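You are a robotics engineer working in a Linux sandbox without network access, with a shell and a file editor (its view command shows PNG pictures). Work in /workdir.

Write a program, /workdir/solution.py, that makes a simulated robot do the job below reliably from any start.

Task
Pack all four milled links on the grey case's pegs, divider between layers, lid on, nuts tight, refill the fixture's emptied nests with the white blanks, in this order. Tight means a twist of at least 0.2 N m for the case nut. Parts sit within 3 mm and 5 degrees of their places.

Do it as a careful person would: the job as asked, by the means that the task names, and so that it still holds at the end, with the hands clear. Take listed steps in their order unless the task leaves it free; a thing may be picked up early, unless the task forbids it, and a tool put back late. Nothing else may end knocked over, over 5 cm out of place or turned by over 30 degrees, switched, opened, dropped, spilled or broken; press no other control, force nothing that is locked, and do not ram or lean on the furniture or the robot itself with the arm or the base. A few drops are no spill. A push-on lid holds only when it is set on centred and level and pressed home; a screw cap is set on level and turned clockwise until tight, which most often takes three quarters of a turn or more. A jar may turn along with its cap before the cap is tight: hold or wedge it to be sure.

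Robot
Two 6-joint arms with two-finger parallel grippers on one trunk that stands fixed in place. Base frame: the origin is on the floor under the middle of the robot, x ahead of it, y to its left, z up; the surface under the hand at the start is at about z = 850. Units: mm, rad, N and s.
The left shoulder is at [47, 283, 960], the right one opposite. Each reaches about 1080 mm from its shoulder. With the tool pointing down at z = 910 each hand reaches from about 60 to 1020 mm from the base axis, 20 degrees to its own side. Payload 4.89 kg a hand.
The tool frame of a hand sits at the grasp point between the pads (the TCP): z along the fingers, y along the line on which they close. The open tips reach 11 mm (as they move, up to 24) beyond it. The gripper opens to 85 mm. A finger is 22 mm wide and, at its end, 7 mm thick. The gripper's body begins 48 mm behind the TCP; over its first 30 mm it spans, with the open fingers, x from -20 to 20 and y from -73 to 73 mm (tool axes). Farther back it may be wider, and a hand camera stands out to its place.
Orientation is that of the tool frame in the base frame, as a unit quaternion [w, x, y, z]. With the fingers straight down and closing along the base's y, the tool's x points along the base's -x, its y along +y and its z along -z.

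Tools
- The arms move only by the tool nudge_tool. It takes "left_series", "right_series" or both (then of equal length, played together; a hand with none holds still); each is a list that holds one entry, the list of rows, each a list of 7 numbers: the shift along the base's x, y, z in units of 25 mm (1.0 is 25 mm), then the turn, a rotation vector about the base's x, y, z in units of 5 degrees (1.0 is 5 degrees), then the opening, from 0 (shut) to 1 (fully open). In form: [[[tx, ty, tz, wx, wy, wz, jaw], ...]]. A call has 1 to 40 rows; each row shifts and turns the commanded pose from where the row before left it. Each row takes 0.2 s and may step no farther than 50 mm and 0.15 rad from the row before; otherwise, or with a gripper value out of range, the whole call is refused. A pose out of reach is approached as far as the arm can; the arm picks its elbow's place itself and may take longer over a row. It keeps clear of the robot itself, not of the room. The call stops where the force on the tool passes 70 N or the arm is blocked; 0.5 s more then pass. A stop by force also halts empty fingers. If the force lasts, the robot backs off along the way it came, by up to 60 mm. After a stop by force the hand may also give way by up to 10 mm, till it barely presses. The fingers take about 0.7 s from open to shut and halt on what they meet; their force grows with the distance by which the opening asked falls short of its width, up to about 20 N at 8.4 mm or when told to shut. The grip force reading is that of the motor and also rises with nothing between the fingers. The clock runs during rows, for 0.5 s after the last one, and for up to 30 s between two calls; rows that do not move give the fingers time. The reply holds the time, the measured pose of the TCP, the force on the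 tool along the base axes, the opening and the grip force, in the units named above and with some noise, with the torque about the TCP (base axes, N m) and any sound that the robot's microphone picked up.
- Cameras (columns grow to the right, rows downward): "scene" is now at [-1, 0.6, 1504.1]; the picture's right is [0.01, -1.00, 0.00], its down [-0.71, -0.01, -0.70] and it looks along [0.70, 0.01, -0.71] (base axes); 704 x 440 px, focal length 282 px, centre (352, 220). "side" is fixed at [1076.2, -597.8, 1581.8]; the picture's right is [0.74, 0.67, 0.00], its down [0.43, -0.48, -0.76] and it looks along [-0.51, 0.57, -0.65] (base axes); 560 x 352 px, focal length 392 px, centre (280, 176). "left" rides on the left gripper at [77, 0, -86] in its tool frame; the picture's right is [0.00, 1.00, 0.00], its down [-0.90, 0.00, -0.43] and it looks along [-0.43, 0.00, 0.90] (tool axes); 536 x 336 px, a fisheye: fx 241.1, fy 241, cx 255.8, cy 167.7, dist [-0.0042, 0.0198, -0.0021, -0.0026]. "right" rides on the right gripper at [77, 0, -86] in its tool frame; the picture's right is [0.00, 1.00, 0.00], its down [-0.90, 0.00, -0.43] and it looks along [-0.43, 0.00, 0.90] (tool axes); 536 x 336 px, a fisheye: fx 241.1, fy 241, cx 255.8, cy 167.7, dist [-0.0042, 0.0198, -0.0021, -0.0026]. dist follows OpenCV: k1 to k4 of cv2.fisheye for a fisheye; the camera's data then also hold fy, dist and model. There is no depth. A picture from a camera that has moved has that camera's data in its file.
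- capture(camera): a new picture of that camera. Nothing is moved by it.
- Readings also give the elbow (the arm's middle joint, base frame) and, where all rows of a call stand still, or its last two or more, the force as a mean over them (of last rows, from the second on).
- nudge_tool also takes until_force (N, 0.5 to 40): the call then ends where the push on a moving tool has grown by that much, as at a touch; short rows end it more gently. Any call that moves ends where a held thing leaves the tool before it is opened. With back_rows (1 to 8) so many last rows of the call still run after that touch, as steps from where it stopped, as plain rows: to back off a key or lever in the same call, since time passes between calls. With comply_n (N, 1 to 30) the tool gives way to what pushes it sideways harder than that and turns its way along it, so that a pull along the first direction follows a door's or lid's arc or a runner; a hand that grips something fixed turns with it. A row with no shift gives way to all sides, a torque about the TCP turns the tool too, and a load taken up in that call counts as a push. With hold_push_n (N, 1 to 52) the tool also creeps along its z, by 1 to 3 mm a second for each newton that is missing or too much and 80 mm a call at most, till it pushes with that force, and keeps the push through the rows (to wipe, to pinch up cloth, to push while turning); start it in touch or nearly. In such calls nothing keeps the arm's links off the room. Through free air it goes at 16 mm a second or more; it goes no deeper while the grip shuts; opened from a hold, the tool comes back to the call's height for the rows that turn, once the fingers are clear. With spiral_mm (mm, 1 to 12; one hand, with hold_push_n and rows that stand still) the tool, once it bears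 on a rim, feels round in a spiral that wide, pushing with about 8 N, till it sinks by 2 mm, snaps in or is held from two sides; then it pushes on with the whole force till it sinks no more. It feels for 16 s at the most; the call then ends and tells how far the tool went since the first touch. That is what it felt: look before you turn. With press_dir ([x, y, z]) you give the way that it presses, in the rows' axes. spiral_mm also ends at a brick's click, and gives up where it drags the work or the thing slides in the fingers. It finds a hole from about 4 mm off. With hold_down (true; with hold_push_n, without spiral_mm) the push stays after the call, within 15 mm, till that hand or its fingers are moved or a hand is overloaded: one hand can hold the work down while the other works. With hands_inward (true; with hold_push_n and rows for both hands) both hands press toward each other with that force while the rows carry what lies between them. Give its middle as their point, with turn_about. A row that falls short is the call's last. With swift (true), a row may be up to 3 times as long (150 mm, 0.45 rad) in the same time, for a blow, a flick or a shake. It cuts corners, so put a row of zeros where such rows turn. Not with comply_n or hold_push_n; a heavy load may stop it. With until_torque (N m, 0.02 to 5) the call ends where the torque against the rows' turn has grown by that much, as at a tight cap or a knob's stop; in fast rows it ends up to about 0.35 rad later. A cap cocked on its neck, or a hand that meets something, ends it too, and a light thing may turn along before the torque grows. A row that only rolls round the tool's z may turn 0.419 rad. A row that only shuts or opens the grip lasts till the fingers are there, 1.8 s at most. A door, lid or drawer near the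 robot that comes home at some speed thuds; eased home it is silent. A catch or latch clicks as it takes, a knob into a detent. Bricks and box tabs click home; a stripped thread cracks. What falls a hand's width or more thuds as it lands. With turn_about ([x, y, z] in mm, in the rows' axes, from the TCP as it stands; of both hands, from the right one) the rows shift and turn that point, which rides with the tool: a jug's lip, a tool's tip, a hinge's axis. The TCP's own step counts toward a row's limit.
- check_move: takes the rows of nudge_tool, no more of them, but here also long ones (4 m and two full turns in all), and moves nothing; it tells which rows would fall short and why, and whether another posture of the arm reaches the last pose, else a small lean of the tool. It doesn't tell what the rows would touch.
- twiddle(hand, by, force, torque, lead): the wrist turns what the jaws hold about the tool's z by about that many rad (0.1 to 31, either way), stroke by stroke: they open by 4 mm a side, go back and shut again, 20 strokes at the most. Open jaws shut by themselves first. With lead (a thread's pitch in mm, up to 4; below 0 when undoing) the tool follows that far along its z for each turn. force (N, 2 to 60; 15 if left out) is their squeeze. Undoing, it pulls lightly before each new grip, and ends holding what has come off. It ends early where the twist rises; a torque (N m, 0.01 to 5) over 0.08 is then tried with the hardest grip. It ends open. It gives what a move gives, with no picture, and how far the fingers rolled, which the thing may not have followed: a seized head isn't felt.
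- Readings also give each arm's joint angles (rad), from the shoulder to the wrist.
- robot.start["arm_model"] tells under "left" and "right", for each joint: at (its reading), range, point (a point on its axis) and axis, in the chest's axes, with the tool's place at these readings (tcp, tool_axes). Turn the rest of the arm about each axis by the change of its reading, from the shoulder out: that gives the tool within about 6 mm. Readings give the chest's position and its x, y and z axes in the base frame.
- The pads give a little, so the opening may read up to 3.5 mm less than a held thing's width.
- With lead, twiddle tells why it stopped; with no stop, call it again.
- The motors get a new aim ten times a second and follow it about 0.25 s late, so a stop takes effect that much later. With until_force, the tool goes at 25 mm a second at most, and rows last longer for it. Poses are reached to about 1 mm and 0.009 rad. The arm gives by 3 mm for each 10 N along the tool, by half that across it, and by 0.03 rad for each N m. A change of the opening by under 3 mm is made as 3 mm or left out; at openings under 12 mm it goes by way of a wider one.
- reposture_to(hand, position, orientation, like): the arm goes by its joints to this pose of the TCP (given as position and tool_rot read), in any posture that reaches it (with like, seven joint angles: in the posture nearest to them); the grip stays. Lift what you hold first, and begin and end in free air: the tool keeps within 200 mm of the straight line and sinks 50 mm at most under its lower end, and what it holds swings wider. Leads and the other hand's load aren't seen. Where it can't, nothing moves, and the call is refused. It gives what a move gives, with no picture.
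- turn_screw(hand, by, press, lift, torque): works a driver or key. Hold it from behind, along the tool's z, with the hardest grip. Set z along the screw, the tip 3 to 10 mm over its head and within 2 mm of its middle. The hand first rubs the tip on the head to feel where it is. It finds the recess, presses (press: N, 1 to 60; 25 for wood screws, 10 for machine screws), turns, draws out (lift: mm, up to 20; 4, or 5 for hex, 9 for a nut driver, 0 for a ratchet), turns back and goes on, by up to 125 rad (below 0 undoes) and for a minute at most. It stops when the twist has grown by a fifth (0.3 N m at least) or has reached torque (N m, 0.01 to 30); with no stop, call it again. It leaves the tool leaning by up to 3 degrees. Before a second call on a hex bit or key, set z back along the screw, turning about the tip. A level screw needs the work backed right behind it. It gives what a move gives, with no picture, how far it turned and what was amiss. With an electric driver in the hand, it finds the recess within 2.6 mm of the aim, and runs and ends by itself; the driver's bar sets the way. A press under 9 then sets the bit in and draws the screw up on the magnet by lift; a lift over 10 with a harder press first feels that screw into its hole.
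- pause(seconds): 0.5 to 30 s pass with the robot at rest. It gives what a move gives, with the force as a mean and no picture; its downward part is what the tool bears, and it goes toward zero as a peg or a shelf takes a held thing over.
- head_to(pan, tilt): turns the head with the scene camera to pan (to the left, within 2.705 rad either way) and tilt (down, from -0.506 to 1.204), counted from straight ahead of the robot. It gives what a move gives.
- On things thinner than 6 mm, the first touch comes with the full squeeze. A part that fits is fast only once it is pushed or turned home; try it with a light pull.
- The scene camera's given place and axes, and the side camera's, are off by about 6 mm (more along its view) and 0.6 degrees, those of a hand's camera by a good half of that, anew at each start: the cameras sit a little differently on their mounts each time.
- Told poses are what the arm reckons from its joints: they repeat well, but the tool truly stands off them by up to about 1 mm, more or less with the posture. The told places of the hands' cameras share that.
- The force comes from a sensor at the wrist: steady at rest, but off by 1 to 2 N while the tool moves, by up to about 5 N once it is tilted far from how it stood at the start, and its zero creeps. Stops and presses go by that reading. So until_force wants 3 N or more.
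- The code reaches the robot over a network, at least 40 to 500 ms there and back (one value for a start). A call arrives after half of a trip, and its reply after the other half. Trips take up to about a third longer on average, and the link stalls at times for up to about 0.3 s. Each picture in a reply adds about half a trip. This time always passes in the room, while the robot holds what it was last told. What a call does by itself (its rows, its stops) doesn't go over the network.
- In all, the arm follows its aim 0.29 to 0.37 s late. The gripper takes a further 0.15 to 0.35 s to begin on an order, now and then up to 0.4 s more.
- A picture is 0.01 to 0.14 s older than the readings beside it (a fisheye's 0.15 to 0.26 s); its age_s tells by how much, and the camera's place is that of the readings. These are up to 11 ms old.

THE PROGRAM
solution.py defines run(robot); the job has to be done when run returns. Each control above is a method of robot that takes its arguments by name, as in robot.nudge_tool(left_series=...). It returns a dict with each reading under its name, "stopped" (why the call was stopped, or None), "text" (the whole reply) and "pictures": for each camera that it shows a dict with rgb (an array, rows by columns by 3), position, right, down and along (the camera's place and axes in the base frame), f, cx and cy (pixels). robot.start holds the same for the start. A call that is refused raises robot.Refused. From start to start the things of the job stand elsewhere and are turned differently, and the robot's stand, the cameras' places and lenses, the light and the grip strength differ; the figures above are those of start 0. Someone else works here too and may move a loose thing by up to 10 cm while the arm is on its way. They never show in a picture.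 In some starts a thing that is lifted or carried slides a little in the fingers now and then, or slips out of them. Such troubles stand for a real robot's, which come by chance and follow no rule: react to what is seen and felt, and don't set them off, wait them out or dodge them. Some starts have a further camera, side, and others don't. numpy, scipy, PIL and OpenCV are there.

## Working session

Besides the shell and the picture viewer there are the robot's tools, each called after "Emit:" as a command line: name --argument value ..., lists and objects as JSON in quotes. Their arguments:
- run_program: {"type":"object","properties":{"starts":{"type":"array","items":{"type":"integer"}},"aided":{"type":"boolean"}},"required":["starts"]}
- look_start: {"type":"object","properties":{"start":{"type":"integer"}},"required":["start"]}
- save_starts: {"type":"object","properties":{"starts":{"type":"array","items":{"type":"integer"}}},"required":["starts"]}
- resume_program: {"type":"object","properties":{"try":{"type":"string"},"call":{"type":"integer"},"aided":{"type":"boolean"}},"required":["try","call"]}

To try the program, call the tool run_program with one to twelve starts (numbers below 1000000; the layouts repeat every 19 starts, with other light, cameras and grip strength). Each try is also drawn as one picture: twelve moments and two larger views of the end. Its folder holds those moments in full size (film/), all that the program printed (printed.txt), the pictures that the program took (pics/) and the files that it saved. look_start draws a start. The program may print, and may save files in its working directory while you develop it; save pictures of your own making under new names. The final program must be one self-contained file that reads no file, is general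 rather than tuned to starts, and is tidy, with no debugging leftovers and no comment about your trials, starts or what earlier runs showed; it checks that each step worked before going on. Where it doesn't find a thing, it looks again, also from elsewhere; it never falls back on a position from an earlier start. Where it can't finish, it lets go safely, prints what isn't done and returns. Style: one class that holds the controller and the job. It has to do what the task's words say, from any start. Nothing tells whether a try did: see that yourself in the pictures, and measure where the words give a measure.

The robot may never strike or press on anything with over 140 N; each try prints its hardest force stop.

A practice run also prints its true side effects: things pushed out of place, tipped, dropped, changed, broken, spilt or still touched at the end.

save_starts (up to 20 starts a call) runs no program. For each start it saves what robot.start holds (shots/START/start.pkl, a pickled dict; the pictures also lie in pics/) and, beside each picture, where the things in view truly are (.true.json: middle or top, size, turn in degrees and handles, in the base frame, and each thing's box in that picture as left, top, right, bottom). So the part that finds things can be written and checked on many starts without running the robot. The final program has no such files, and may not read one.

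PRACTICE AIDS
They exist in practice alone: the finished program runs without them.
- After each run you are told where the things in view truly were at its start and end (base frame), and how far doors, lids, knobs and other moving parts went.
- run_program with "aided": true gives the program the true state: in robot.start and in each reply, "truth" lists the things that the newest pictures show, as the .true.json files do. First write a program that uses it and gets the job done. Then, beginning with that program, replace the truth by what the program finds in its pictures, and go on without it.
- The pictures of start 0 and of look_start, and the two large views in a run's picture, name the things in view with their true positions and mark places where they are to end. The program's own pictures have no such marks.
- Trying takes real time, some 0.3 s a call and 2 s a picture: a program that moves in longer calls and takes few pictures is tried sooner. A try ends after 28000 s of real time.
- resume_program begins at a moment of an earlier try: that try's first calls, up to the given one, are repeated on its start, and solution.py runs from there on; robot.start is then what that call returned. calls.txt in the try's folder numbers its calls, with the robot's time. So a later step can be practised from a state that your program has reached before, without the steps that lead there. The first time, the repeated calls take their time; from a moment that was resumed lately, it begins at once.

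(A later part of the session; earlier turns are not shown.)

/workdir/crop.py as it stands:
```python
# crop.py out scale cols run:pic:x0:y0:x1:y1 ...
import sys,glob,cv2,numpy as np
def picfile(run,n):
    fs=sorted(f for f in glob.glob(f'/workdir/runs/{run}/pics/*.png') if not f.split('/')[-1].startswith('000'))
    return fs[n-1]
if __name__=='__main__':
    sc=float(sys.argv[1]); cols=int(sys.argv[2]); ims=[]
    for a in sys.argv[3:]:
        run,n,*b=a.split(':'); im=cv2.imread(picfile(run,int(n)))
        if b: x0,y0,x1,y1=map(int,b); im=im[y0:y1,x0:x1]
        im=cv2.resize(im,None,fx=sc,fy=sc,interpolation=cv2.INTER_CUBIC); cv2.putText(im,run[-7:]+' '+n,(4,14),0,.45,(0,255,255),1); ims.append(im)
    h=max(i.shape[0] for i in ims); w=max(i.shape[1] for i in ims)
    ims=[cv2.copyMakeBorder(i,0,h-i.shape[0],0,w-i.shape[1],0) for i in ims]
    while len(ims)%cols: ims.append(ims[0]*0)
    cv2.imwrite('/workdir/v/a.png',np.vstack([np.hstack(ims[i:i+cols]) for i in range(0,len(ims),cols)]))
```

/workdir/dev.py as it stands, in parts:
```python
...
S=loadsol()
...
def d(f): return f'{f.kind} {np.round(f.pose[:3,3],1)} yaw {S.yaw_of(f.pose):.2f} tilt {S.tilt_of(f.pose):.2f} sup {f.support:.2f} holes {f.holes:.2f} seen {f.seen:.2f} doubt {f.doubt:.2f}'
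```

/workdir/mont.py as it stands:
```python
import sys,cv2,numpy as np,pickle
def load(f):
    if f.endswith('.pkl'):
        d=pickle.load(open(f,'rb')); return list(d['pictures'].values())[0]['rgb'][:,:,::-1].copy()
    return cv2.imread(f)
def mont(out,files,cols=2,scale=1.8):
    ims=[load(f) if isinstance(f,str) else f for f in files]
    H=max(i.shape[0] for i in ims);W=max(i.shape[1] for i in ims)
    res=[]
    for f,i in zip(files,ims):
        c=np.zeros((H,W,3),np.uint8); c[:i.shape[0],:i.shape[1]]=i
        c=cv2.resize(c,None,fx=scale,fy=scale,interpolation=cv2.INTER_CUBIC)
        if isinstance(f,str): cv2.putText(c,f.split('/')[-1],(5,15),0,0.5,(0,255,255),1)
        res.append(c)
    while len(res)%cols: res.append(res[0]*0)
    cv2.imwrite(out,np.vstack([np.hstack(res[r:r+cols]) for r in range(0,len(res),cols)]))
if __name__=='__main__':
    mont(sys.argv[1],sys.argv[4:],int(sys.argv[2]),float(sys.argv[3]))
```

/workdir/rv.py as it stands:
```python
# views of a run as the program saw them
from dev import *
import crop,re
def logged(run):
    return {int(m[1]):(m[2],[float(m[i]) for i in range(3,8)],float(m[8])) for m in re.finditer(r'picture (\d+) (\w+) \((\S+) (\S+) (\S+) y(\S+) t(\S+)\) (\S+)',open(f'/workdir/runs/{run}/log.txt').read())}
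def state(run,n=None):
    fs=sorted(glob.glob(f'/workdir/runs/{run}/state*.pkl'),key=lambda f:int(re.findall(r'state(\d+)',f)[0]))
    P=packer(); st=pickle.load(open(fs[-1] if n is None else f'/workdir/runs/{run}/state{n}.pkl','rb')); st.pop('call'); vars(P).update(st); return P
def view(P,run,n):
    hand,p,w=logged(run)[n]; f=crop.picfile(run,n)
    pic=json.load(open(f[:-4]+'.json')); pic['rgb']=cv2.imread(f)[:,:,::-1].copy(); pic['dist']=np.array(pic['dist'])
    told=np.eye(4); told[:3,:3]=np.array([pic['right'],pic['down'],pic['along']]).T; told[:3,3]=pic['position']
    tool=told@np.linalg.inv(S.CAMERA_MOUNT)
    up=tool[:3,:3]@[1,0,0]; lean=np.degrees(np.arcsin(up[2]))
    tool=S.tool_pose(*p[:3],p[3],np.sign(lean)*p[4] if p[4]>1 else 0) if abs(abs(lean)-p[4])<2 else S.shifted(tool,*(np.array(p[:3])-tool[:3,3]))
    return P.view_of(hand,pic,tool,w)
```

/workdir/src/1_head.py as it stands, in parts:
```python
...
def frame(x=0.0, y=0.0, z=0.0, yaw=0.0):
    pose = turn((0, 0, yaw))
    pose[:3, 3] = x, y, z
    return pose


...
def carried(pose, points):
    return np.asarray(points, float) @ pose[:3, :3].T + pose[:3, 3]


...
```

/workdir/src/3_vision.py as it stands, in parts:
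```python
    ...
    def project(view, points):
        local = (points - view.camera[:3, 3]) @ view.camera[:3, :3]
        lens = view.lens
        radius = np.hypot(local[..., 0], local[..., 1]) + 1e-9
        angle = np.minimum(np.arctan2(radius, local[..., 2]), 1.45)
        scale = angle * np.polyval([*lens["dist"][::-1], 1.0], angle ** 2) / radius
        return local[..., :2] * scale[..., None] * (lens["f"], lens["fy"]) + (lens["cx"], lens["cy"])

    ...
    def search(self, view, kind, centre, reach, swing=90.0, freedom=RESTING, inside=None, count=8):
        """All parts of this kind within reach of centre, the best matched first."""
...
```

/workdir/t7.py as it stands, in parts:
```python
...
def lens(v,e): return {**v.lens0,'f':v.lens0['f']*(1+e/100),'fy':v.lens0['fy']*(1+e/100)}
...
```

View /workdir/v/a.png

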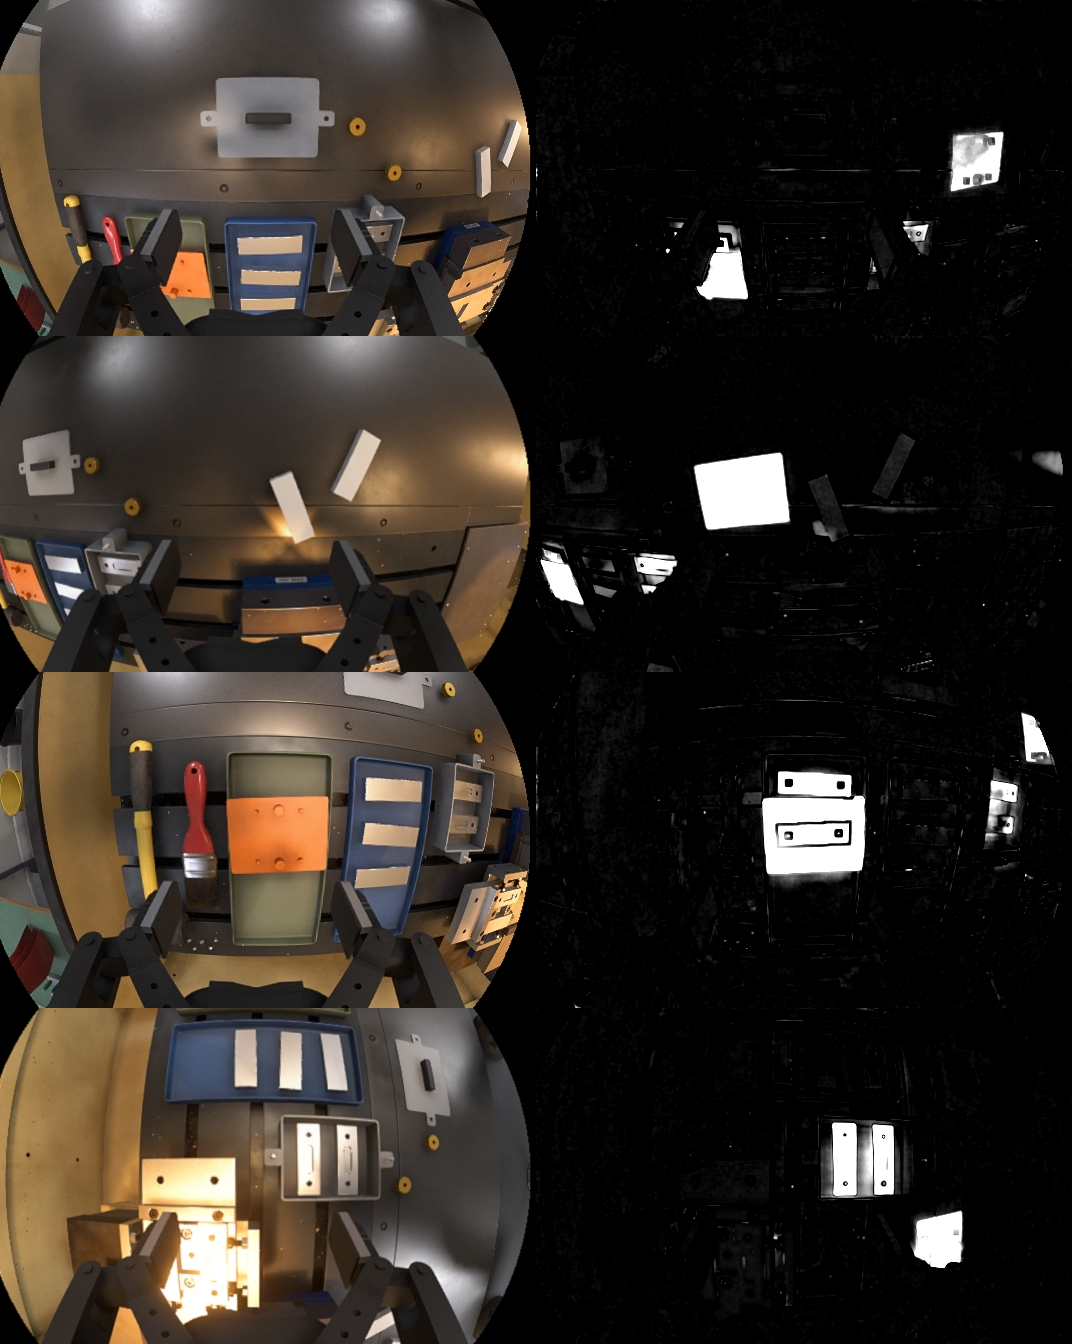

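```bash
cd /workdir; cat > t12.py <<'E'
from rv import *
import mont
P=state('014_start11'); ims=[]
L=logged('014_start11')
print(open('runs/014_start11/log.txt').read().split('===== link')[1][:900])
for n,T in ((26,None),(39,None)):
    v=view(P,'014_start11',n)
    c=S.frame(*v.tool[:2,3],854 if n==26 else v.tool[2,3]-28,0)
    f=P.search(v,'link',c,40,freedom=S.ON_UNKNOWN_LEVEL)[0]; print(d(f))
    xs,ys=np.meshgrid(np.arange(-55,55,.1),np.arange(-20,20,.1))
    px=P.project(v,S.carried(f.pose,np.stack([xs,ys,16+0*xs],-1)))
    im=cv2.remap(v.lens['rgb'][:,:,::-1].copy(),px.astype(np.float32),None,cv2.INTER_CUBIC)
    for x in range(-50,51,10): cv2.line(im,((x+55)*10,0),((x+55)*10,25),(0,255,0))
    for y in range(-15,16,5): cv2.line(im,(0,(y+20)*10),(25,(y+20)*10),(0,255,0))
    ims.append(im)
mont.mont('v/a.png',ims,1,1)
E
python3 t12.py
```

```text
 None 124.5 call 69
  sightings <link (705.6 -351.3 855.4 y-87.04 t0.00) sup 0.98 hol 0.93 seen 1.00 dbt 0.21> <link (638.2 -350.8 854.8 y87.92 t0.00) sup 0.95 hol 0.85 seen 1.00 dbt 0.17> <link (671.2 -384.5 861.4 y-0.31 t0.01) sup 0.58 hol 0.68 seen 1.00 dbt 0.21>
   picture 25 right (705.6 -358.4 953.5 y-87.01 t25.67) 85.1 t 133.4
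  pick look right False <link (706.5 -350.2 854.4 y-86.97 t0.02) sup 1.00 hol 1.00 seen 1.00 dbt 0.10> <link (638.7 -350.2 853.8 y-92.04 t0.01) sup 1.00 hol 1.00 seen 0.70 dbt 0.17>
   picture 26 right (706.1 -357.6 912.9 y-87.01 t25.67) 85.1 t 136.6
  pick look right True <link (706.3 -350.0 854.1 y-87.10 t0.01) sup 1.00 hol 1.00 seen 1.00 dbt 0.08> <link (638.2 -350.2 853.5 y-92.03 t0.02) sup 1.00 hol 1.00 seen 0.64 dbt 0.19>
  grip right link (706.6 -356.9 882.5 y-87.10 t25.49) short 0.1 width 31.6 25.8 [-1.0, 0.7, 1.3]
   picture 27 right (684.8 -57.7 95
link [ 706.3 -350.   854.1] yaw -87.11 tilt 0.01 sup 1.00 holes 1.00 seen 1.00 doubt 0.08
link [685.4  -0.3 929.2] yaw -89.75 tilt 0.02 sup 0.83 holes 0.88 seen 0.66 doubt 0.09
```

View /workdir/v/a.png

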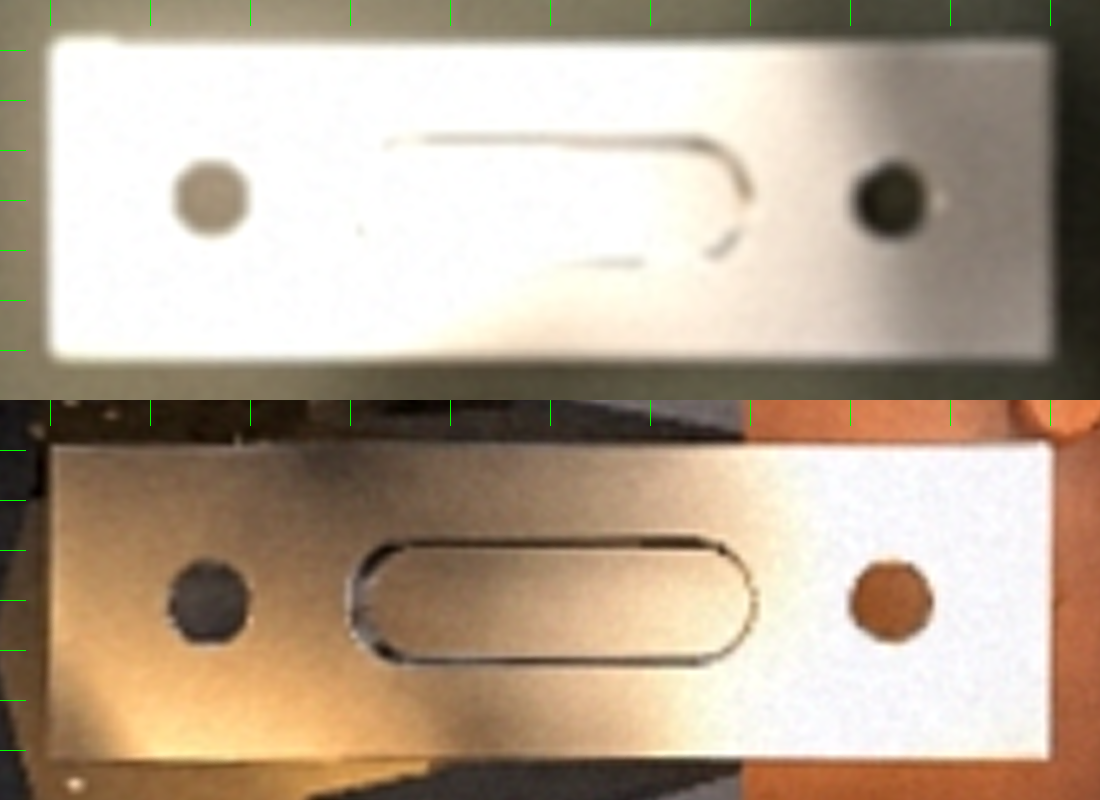

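```bash
cd /workdir && wc -l src/*.py && cat src/1_head.py src/2_arms.py
```

```text
  245 src/1_head.py
  102 src/2_arms.py
  236 src/3_vision.py
  129 src/4_find.py
  239 src/5_handle.py
   75 src/6_nuts.py
  188 src/7_job.py
 1214 total
"""Packs the four milled links into their case, closes it and refills the fixture.

Every part is found by matching a model of its edges to the hand cameras' pictures. Before a part
is set down, it and its place are measured in one and the same picture, so that the errors of arm
and camera cancel; the last millimetre is found by feel. Lengths are in mm and angles in degrees
unless a name says otherwise; poses are 4 x 4 matrices in the base frame. A part's own frame has
its origin in the middle of its underside and x along its length.
"""
import itertools
from types import SimpleNamespace

import cv2
import numpy as np
from scipy import fft, ndimage, optimize
from scipy.spatial.transform import Rotation

HANDS = ("left", "right")
SIDE = {"left": 1, "right": -1}
BENCH_Z = 850.0
FULL_OPENING = 85.3
UP = (0.0, 0.0, 1.0)
LEAN = 25.5  # of the tool, so that its camera looks straight down

# Points of the bench to look at, in this order, until a thing is found.
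LOOKOUTS = ((520, -200), (520, 200), (720, -380), (760, 0), (520, 0), (830, -80), (830, 140), (700, -180),
            (450, -450), (450, 420), (330, -150), (330, 150))

# Length, width and height of the parts.
SIZE = {
    "link": (100, 32, 16), "blank": (100, 32, 16), "divider": (134, 104, 3),
    "lid": (142, 112, 4), "nut": (26, 26, 16), "case": (142, 112, 43),
}
GRIP_WIDTH = {"link": 32, "blank": 32, "divider": 14, "lid": 60, "nut": 26, "bar on edge": 16, "nut on edge": 16}
ON_EDGE = {"link": "bar on edge", "blank": "bar on edge", "nut": "nut on edge"}  # how a fallen part may stand
UPRIGHT_GRIP = {"nut": 3.0, "bar on edge": 18.0, "nut on edge": 9.0}  # height of the fingertips on the part
CASE_FLOOR, CASE_RIM, STUD_TOP, STUD_X = 4.0, 43.0, 59.0, 82.0
PEG_X, PEG_Y, PEG_HEIGHT, KNOB_Y = 29.0, 34.0, 7.0, 36.0
TRAY_FLOOR = 4.0
NUT_PITCH, NUT_OPENING = 1.0, 37.0
NUT_DROP = 6.5  # how far a nut slides down its stud before the thread takes
TIGHT = 0.2  # N m
NEST_FLOOR, NEST_WALL, NEST_PITCH, FIXTURE_TOP = 77.0, 20.0, 356.0, 101.0
NESTS = ("right nest", "left nest")
LARGE = ("divider", "lid", "case", "closed case", *NESTS)
NEST_GRIP = {"right nest": (90, 6.5), "left nest": (-90, -11.5)}  # the tool's heading; where the fingers fit in
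STANDS_AT = {"link": TRAY_FLOOR, "right nest": NEST_FLOOR, "left nest": NEST_FLOOR}

# Offsets to try where a part does not go in, in units of its play.
RING = [(0, 0), (1, 0), (-1, 0), (0.5, 0.9), (-0.5, -0.9), (-0.5, 0.9), (0.5, -0.9)]
PROBES = [(0, 0)] + RING + [(1.8 * x, 1.8 * y) for x, y in RING]

# How far a pose may stray from its first guess: shifts in mm, turns in degrees.
ON_BENCH = (20, 20, 0.15, 0.1, 0.1, 10)
RESTING = (20, 20, 1.0, 0.1, 0.1, 10)
ON_UNKNOWN_LEVEL = (20, 20, 3.0, 0.1, 0.1, 10)
IN_HAND = (5, 5, 3.0, 1.5, 1.5, 5)
NOT_TIPPED = (5, 5, 0.3, 0.15, 0.15, 5)
FALLEN = (20, 20, 10.0, 8.0, 8.0, 10)
TIPS = ((20, 0, 0), (-20, 0, 0), (0, 20, 0), (0, -20, 0))  # further first guesses for a part that has fallen

# Columns of an edge model, and the roles of its points.
POINT, TANGENT, FACING, BRIGHTER, ROLE = slice(0, 3), slice(3, 6), slice(6, 9), 9, 10
OUTLINE, HOLE, DETAIL = 0, 1, 2


def frame(x=0.0, y=0.0, z=0.0, yaw=0.0):
    pose = turn((0, 0, yaw))
    pose[:3, 3] = x, y, z
    return pose


def turn(degrees):
    pose = np.eye(4)
    pose[:3, :3] = cv2.Rodrigues(np.radians(np.asarray(degrees, float)))[0]
    return pose


def small_move(six):
    pose = turn(six[3:])
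    pose[:3, 3] = six[:3]
    return pose


def six_of(pose):
    return np.r_[pose[:3, 3], Rotation.from_matrix(pose[:3, :3]).as_rotvec(degrees=True)]


def shifted(pose, x=0.0, y=0.0, z=0.0):
    return frame(x, y, z) @ pose


def carried(pose, points):
    return np.asarray(points, float) @ pose[:3, :3].T + pose[:3, 3]


def yaw_of(pose):
    return float(np.degrees(np.arctan2(-pose[0, 1], pose[1, 1])))


def tilt_of(pose):
    return float(np.degrees(np.arccos(min(1.0, abs(pose[2, 2])))))


def levelled(pose):
    return frame(*pose[:3, 3], yaw_of(pose))


def apart(a, b):
    return float(np.linalg.norm(a[:2, 3] - b[:2, 3]))


def twist_between(a, b):
    """The turn about the vertical between two poses of a part whose ends are alike."""
    return (yaw_of(a) - yaw_of(b) + 90) % 180 - 90


def tool_pose(x, y, z, yaw=0.0, lean=0.0):
    """The fingers point down; a lean brings the camera over them and the wrist the other way."""
    return frame(x, y, z, yaw) @ turn((0, 180 + lean, 0))


def poses_between(start, goal, step):
    """Evenly spaced poses that end at the goal; the turn about the vertical never goes round the back."""
    shift, swing = goal[:3, 3] - start[:3, 3], yaw_of(goal) - yaw_of(start)
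    rest = six_of(frame(yaw=-swing) @ goal @ np.linalg.inv(start))[3:]
    count = int(np.ceil(max(1, np.linalg.norm(shift) / step, np.hypot(swing, np.linalg.norm(rest)) / 8)))
    upright = shifted(start, *-start[:3, 3])
    return [frame(*start[:3, 3] + shift * share, swing * share) @ turn(rest * share) @ upright
            for share in np.linspace(0, 1, count + 1)[1:]]


def tip_reach(width):
    """How far the fingertips reach beyond the TCP at this opening."""
    return float(np.interp(width, (13, 25, 32, 38, 51, 65, 85), (25, 24.6, 24, 23.4, 21.3, 18.3, 11.5)))


def is_brass(colour):
    red, green, blue = colour
    return 0.95 * green < red < 1.8 * green and green > 1.5 * blue


def box_corners(xs, ys, zs):
    return np.array(list(itertools.product(xs, ys, zs)), float)


def edge(a, b, z, brighter=1, role=OUTLINE, facing=UP, margin=0.0, step=4.0):
    """Points on a level edge; brighter tells whether its left side tends to be the brighter one."""
    a, b = np.array([*a, z], float), np.array([*b, z], float)
    length = np.linalg.norm(b - a)
    tangent = (b - a) / length
    count = max(2, round((length - 2 * margin) / step))
    along = margin + (np.arange(count) + 0.5) * (length - 2 * margin) / count
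    return np.c_[a + along[:, None] * tangent, np.tile([*tangent, *facing, brighter, role], (count, 1))]


def rectangle(xs, ys, z, brighter=1, role=OUTLINE, margin=1.5, step=4.0, foot=False):
    """The edges of a top face, or those at the foot of a block, which show from their own side."""
    (x0, x1), (y0, y1) = sorted(xs), sorted(ys)
    corners = [(x0, y0), (x1, y0), (x1, y1), (x0, y1), (x0, y0)]
    outward = [(0, -1, 0), (1, 0, 0), (0, 1, 0), (-1, 0, 0)]
    return np.vstack([edge(corners[i], corners[i + 1], z, brighter, role, outward[i] if foot else UP, margin, step)
                      for i in range(4)])


def circle(x, y, z, radius, brighter=1, role=OUTLINE, count=16, foot=False):
    angle = np.linspace(0, 2 * np.pi, count, endpoint=False)
    cos, sin, one = np.cos(angle), np.sin(angle), np.ones(count)
    facing = np.c_[cos, sin, 0 * one] if foot else np.tile(UP, (count, 1))
    return np.c_[x + radius * cos, y + radius * sin, z * one, -sin, cos, 0 * one, facing, brighter * one, role * one]


def eared_outline(z, ear_end):
    """The outline that case and lid share: a plate with an ear at each end."""
    plate = rectangle((-71, 71), (-56, 56), z, margin=7)
    ears = [rectangle((s * 66, s * ear_end), (-11, 11), z, margin=5, step=2.0) for s in (1, -1)]
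    return np.vstack([plate[np.abs(plate[:, 1]) > 13]] + [e[np.abs(e[:, 0]) > 73] for e in ears])


def nest_model(out, plate_hole, blocks):
    """One end of the fixture, seen from the floor of its near nest; out is the way to that end."""
    plate_end = out * (plate_hole + 25)
    parts = [circle(x, out * plate_hole, 0.4, 4.5, -1, HOLE) for x in (-0.7, 65.5)]
    parts += [circle(x, out * 59.05, 19.5, 5.9, -1, HOLE) for x in (-7.7, 66.7)]
    parts += [edge((x, out * 78), (x, plate_end), 0.4, 0, margin=3) for x in (-24.4, 90.5)]
    parts += [edge((-24.4, plate_end), (90.5, plate_end), 0.4, 0, margin=3),
              edge((-25.6, out * 67.9), (86, out * 67.9), 19.5, 0, margin=3),
              rectangle((-51.8, -39), (-43.6, 53.1), 15.7),
              rectangle((43, 75), (-50, 50), 16, 0)]
    parts += [circle(29.5, y, 14.2, 6.5, 0) for y in blocks]
    return np.vstack(parts)


def build_models():
    bar = [rectangle((-50, 50), (-16, 16), 16, step=3.0),
           rectangle((-50, 50), (-16, 16), 0, 0, DETAIL, step=6.0, foot=True)]
    pegs = list(itertools.product((PEG_X, -PEG_X), (PEG_Y, -PEG_Y)))
    return {
        "blank": np.vstack(bar),
        "link": np.vstack(bar[:1] + [circle(s * PEG_Y, 0, 16, 3.85, -1, HOLE, 20) for s in (1, -1)]),
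        "divider": np.vstack([rectangle((-67, 67), (-52, 52), 3, margin=5)]
                             + [circle(0, s * KNOB_Y, 20, 6.9, 0, DETAIL, 20) for s in (1, -1)]
                             + [circle(x, y, 10, 2.5, 0, DETAIL, 8) for x, y in pegs]),
        "lid": np.vstack([eared_outline(4, 94), rectangle((-30, 30), (-7, 7), 21, -1, DETAIL, 3, 6.0)]
                         + [circle(s * STUD_X, 0, 4, 3.4, -1, HOLE) for s in (1, -1)]),
        "case": np.vstack([eared_outline(CASE_RIM, 93), rectangle((-68, 68), (-53, 53), CASE_RIM, -1, margin=5)]),
        "closed case": np.vstack([eared_outline(CASE_RIM + 4, 94),
                                  rectangle((-30, 30), (-7, 7), CASE_RIM + 21, -1, OUTLINE, 3, 6.0)]),
        "nut": np.vstack([circle(0, 0, 16, 12.9, 1, OUTLINE, 36), circle(0, 0, 16, 2.9, -1, HOLE),
                          circle(0, 0, 0, 12.9, 1, DETAIL, 24, foot=True)]),
        "bar on edge": np.vstack([rectangle((-50, 50), (-8, 8), 32, step=3.0),
                                  rectangle((-50, 50), (-8, 8), 0, 0, DETAIL, step=6.0, foot=True)]),
        "nut on edge": np.vstack([edge((13 * s, -8 * s), (13 * s, 8 * s), 14, margin=1.5, step=1.5) for s in (1, -1)]
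                                 + [edge((8 * s, 8 * s), (-8 * s, 8 * s), 24, step=1.5) for s in (1, -1)]),
        "right nest": nest_model(-1, 96.6, (23.5, -36.5)),
        "left nest": nest_model(1, 107.5, (20, -42)),
    }


np.set_printoptions(suppress=True, linewidth=200)  #DBG
def trace(*a): print(*a, file=open("log.txt", "a"), flush=True)  #DBG
def show(f): return (f"<{f.kind} {show(f.pose)} sup {f.support:.2f} hol {f.holes:.2f} seen {f.seen:.2f} dbt {f.doubt:.2f}>" if hasattr(f, "kind") else "None" if f is None else "(%.1f %.1f %.1f y%.2f t%.2f)" % (*f[:3, 3], yaw_of(f), tilt_of(f)))  #DBG
MODELS = build_models()
CAMERA_MOUNT = frame(77, 0, -86) @ turn((0, -25.5, 0)) @ turn((0, 0, 90))


class LinkPacker:
    """The controller and the job. A step that cannot go on raises RuntimeError."""

    def __init__(self, robot):
        self.robot = robot
        self.readings = dict(robot.start)
        self.aim = {hand: self.pose(hand) for hand in HANDS}
        self.jaw = {hand: 1.0 for hand in HANDS}
        self.parked = set()
        self.mount_error = {hand: np.eye(4) for hand in HANDS}
        self.bench = {hand: BENCH_Z for hand in HANDS}
        self.held = {hand: None for hand in HANDS}
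        self.overviews = []
        self.case = None
        self.divider_in_case = frame(z=CASE_FLOOR + 16)
        self.nests = {}
        self.placed = []
        self.free_spot = None  # where the last loose part was taken from
        self.lost_at = None  # where the part at hand went astray
        self.laid_at = None  # where it was laid down again

    # ------------------------------------------------------------------ arms

    def pose(self, hand):
        pose = frame(*self.readings[hand + "_position"])
        pose[:3, :3] = Rotation.from_quat(np.roll(self.readings[hand + "_tool_rot"], -1)).as_matrix()
        return pose

    def width(self, hand):
        return self.readings[hand + "_gripper_width"]

    @staticmethod
    def spare_reach(hand, tool):
        """How much farther the arm could stretch with its tool at this pose."""
        wrist = tool[:3, 3] - 242.0 * tool[:3, 2] - (60.0, 420.0 * SIDE[hand], 960.0)
        offset = 133.3 * SIDE[hand]
        heading = np.arctan2(wrist[1], wrist[0]) + np.arcsin(offset / max(np.hypot(*wrist[:2]), 134.0))
        across = np.array([-np.sin(heading), np.cos(heading), 0.0])
        axis = np.cross(tool[:3, 2], across)
        return 817.2 - float(np.linalg.norm(wrist + offset * across - 99.7 * axis / np.linalg.norm(axis)))

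    def within_reach(self, hand, tool):
        """The pose, drawn back toward the robot as far as the arm needs."""
        poses = (shifted(tool, x=-back) for back in range(0, 200, 5))
        return next((pose for pose in poses if self.spare_reach(hand, pose) > 8), tool)

    def move(self, hand, *goals, opening=None, step=45.0, still=0, **options):
        """Moves the tool through these poses and tells why it was stopped, or None."""
        if opening is not None:
            self.jaw[hand] = min(1.0, opening / FULL_OPENING)
        path = [self.aim[hand], *goals]
        poses = path[:1] + [pose for a, b in zip(path, path[1:]) for pose in poses_between(a, b, step)]
        poses += path[-1:] * still
        rows = [[*map(float, np.r_[(b - a)[:3, 3] / 25, six_of(b @ np.linalg.inv(a))[3:] / 5]), self.jaw[hand]]
                for a, b in zip(poses, poses[1:])]
        for first in range(0, len(rows), 40):
            self.readings.update(self.robot.nudge_tool(**{hand + "_series": [rows[first:first + 40]]}, **options))
            if self.readings["stopped"]:
                break
        stopped = self.readings["stopped"]
        drift = six_of(np.linalg.inv(path[-1]) @ self.pose(hand))
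        lost_track = stopped or "hold_push_n" in options or np.abs(drift).max() > 3
        self.aim[hand] = self.pose(hand) if lost_track else path[-1] @ small_move(0.25 * drift)
        if stopped or np.abs(drift).max() > 3: trace("   move", hand, show(path[-1]), "->", show(self.pose(hand)), self.readings[hand + "_wrist_force"], self.width(hand), (stopped or "")[:150])  #DBG
        if self.held[hand]:
            self.check_hold(hand)
        return stopped

    def set_opening(self, hand, opening):
        self.move(hand, opening=opening, still=1)

    def settle(self, hand, goal, tolerance):
        """The joints stop a little off their aim, differently each time: comes back until they are close."""
        for attempt in range(6):
            self.move(hand, shifted(goal, z=5) @ frame(1.5, 1.5, 0, 1.5), goal)
            miss = np.hypot(apart(self.pose(hand), goal), twist_between(self.pose(hand), goal))
            if miss < tolerance + 0.04 * attempt:
                break
        trace("   settle", attempt, round(miss, 2))  #DBG

    def carry_height(self, hand, start, goal):
        """The lowest height of the TCP at which fingers and load clear all that lies on the way."""
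        near_fixture = True
        if "right nest" in self.nests:
            way = np.linspace(start[:3, 3], goal[:3, 3], 20) - self.nests["right nest"][:3, 3]
            near_fixture = np.any((way[:, 0] > -135) & (way[:, 1] > -200) | (way[:, 0] > -240) & (way[:, 1] > 20))
        return self.bench[hand] + 44 + (FIXTURE_TOP if near_fixture else STUD_TOP)

    def travel(self, hand, goal, opening=None):
        """Goes up, across and down to the goal, with the other arm out of the way."""
        self.park(HANDS[hand == "left"])
        self.parked.discard(hand)
        self.fly(hand, goal, opening)

    def fly(self, hand, goal, opening=None):
        start = self.aim[hand]
        height = self.carry_height(hand, start, goal)
        lifted, over = (self.within_reach(hand, shifted(pose, z=max(0.0, height - pose[2, 3]))) for pose in (start, goal))
        if lifted[2, 3] > start[2, 3] + 1:
            self.move(hand, lifted)
        across = [self.within_reach(hand, pose) for pose in poses_between(self.aim[hand], over, 44.0)[:-1]]
        stopped = self.move(hand, *across, over, goal, opening=opening, still=2)
        if stopped:
            self.move(hand, shifted(self.pose(hand), -15, 0, 15))
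            raise RuntimeError(f"the {hand} arm was stopped on its way")
        if np.linalg.norm(self.pose(hand)[:3, 3] - goal[:3, 3]) > 15:
            raise RuntimeError(f"the {hand} arm did not reach its goal")

    def park(self, hand):
        if hand not in self.parked:
            self.fly(hand, tool_pose(330, 430 * SIDE[hand], 1080), None if self.held[hand] else FULL_OPENING)
            self.parked.add(hand)

    def lower(self, hand, depth, force=4.0, step=4.0):
        """Lowers the tool by this much or until it touches, and tells whether it touched."""
        return bool(self.move(hand, shifted(self.aim[hand], z=-depth), step=step, until_force=force))

    def check_hold(self, hand):
        held = self.held[hand]
        if self.width(hand) < GRIP_WIDTH[held.kind] - 5 or "left the" in (self.readings["stopped"] or ""):
            self.held[hand], self.lost_at = None, self.pose(hand) @ held.grip
            raise RuntimeError(f"the {held.kind} slipped out of the fingers")
```

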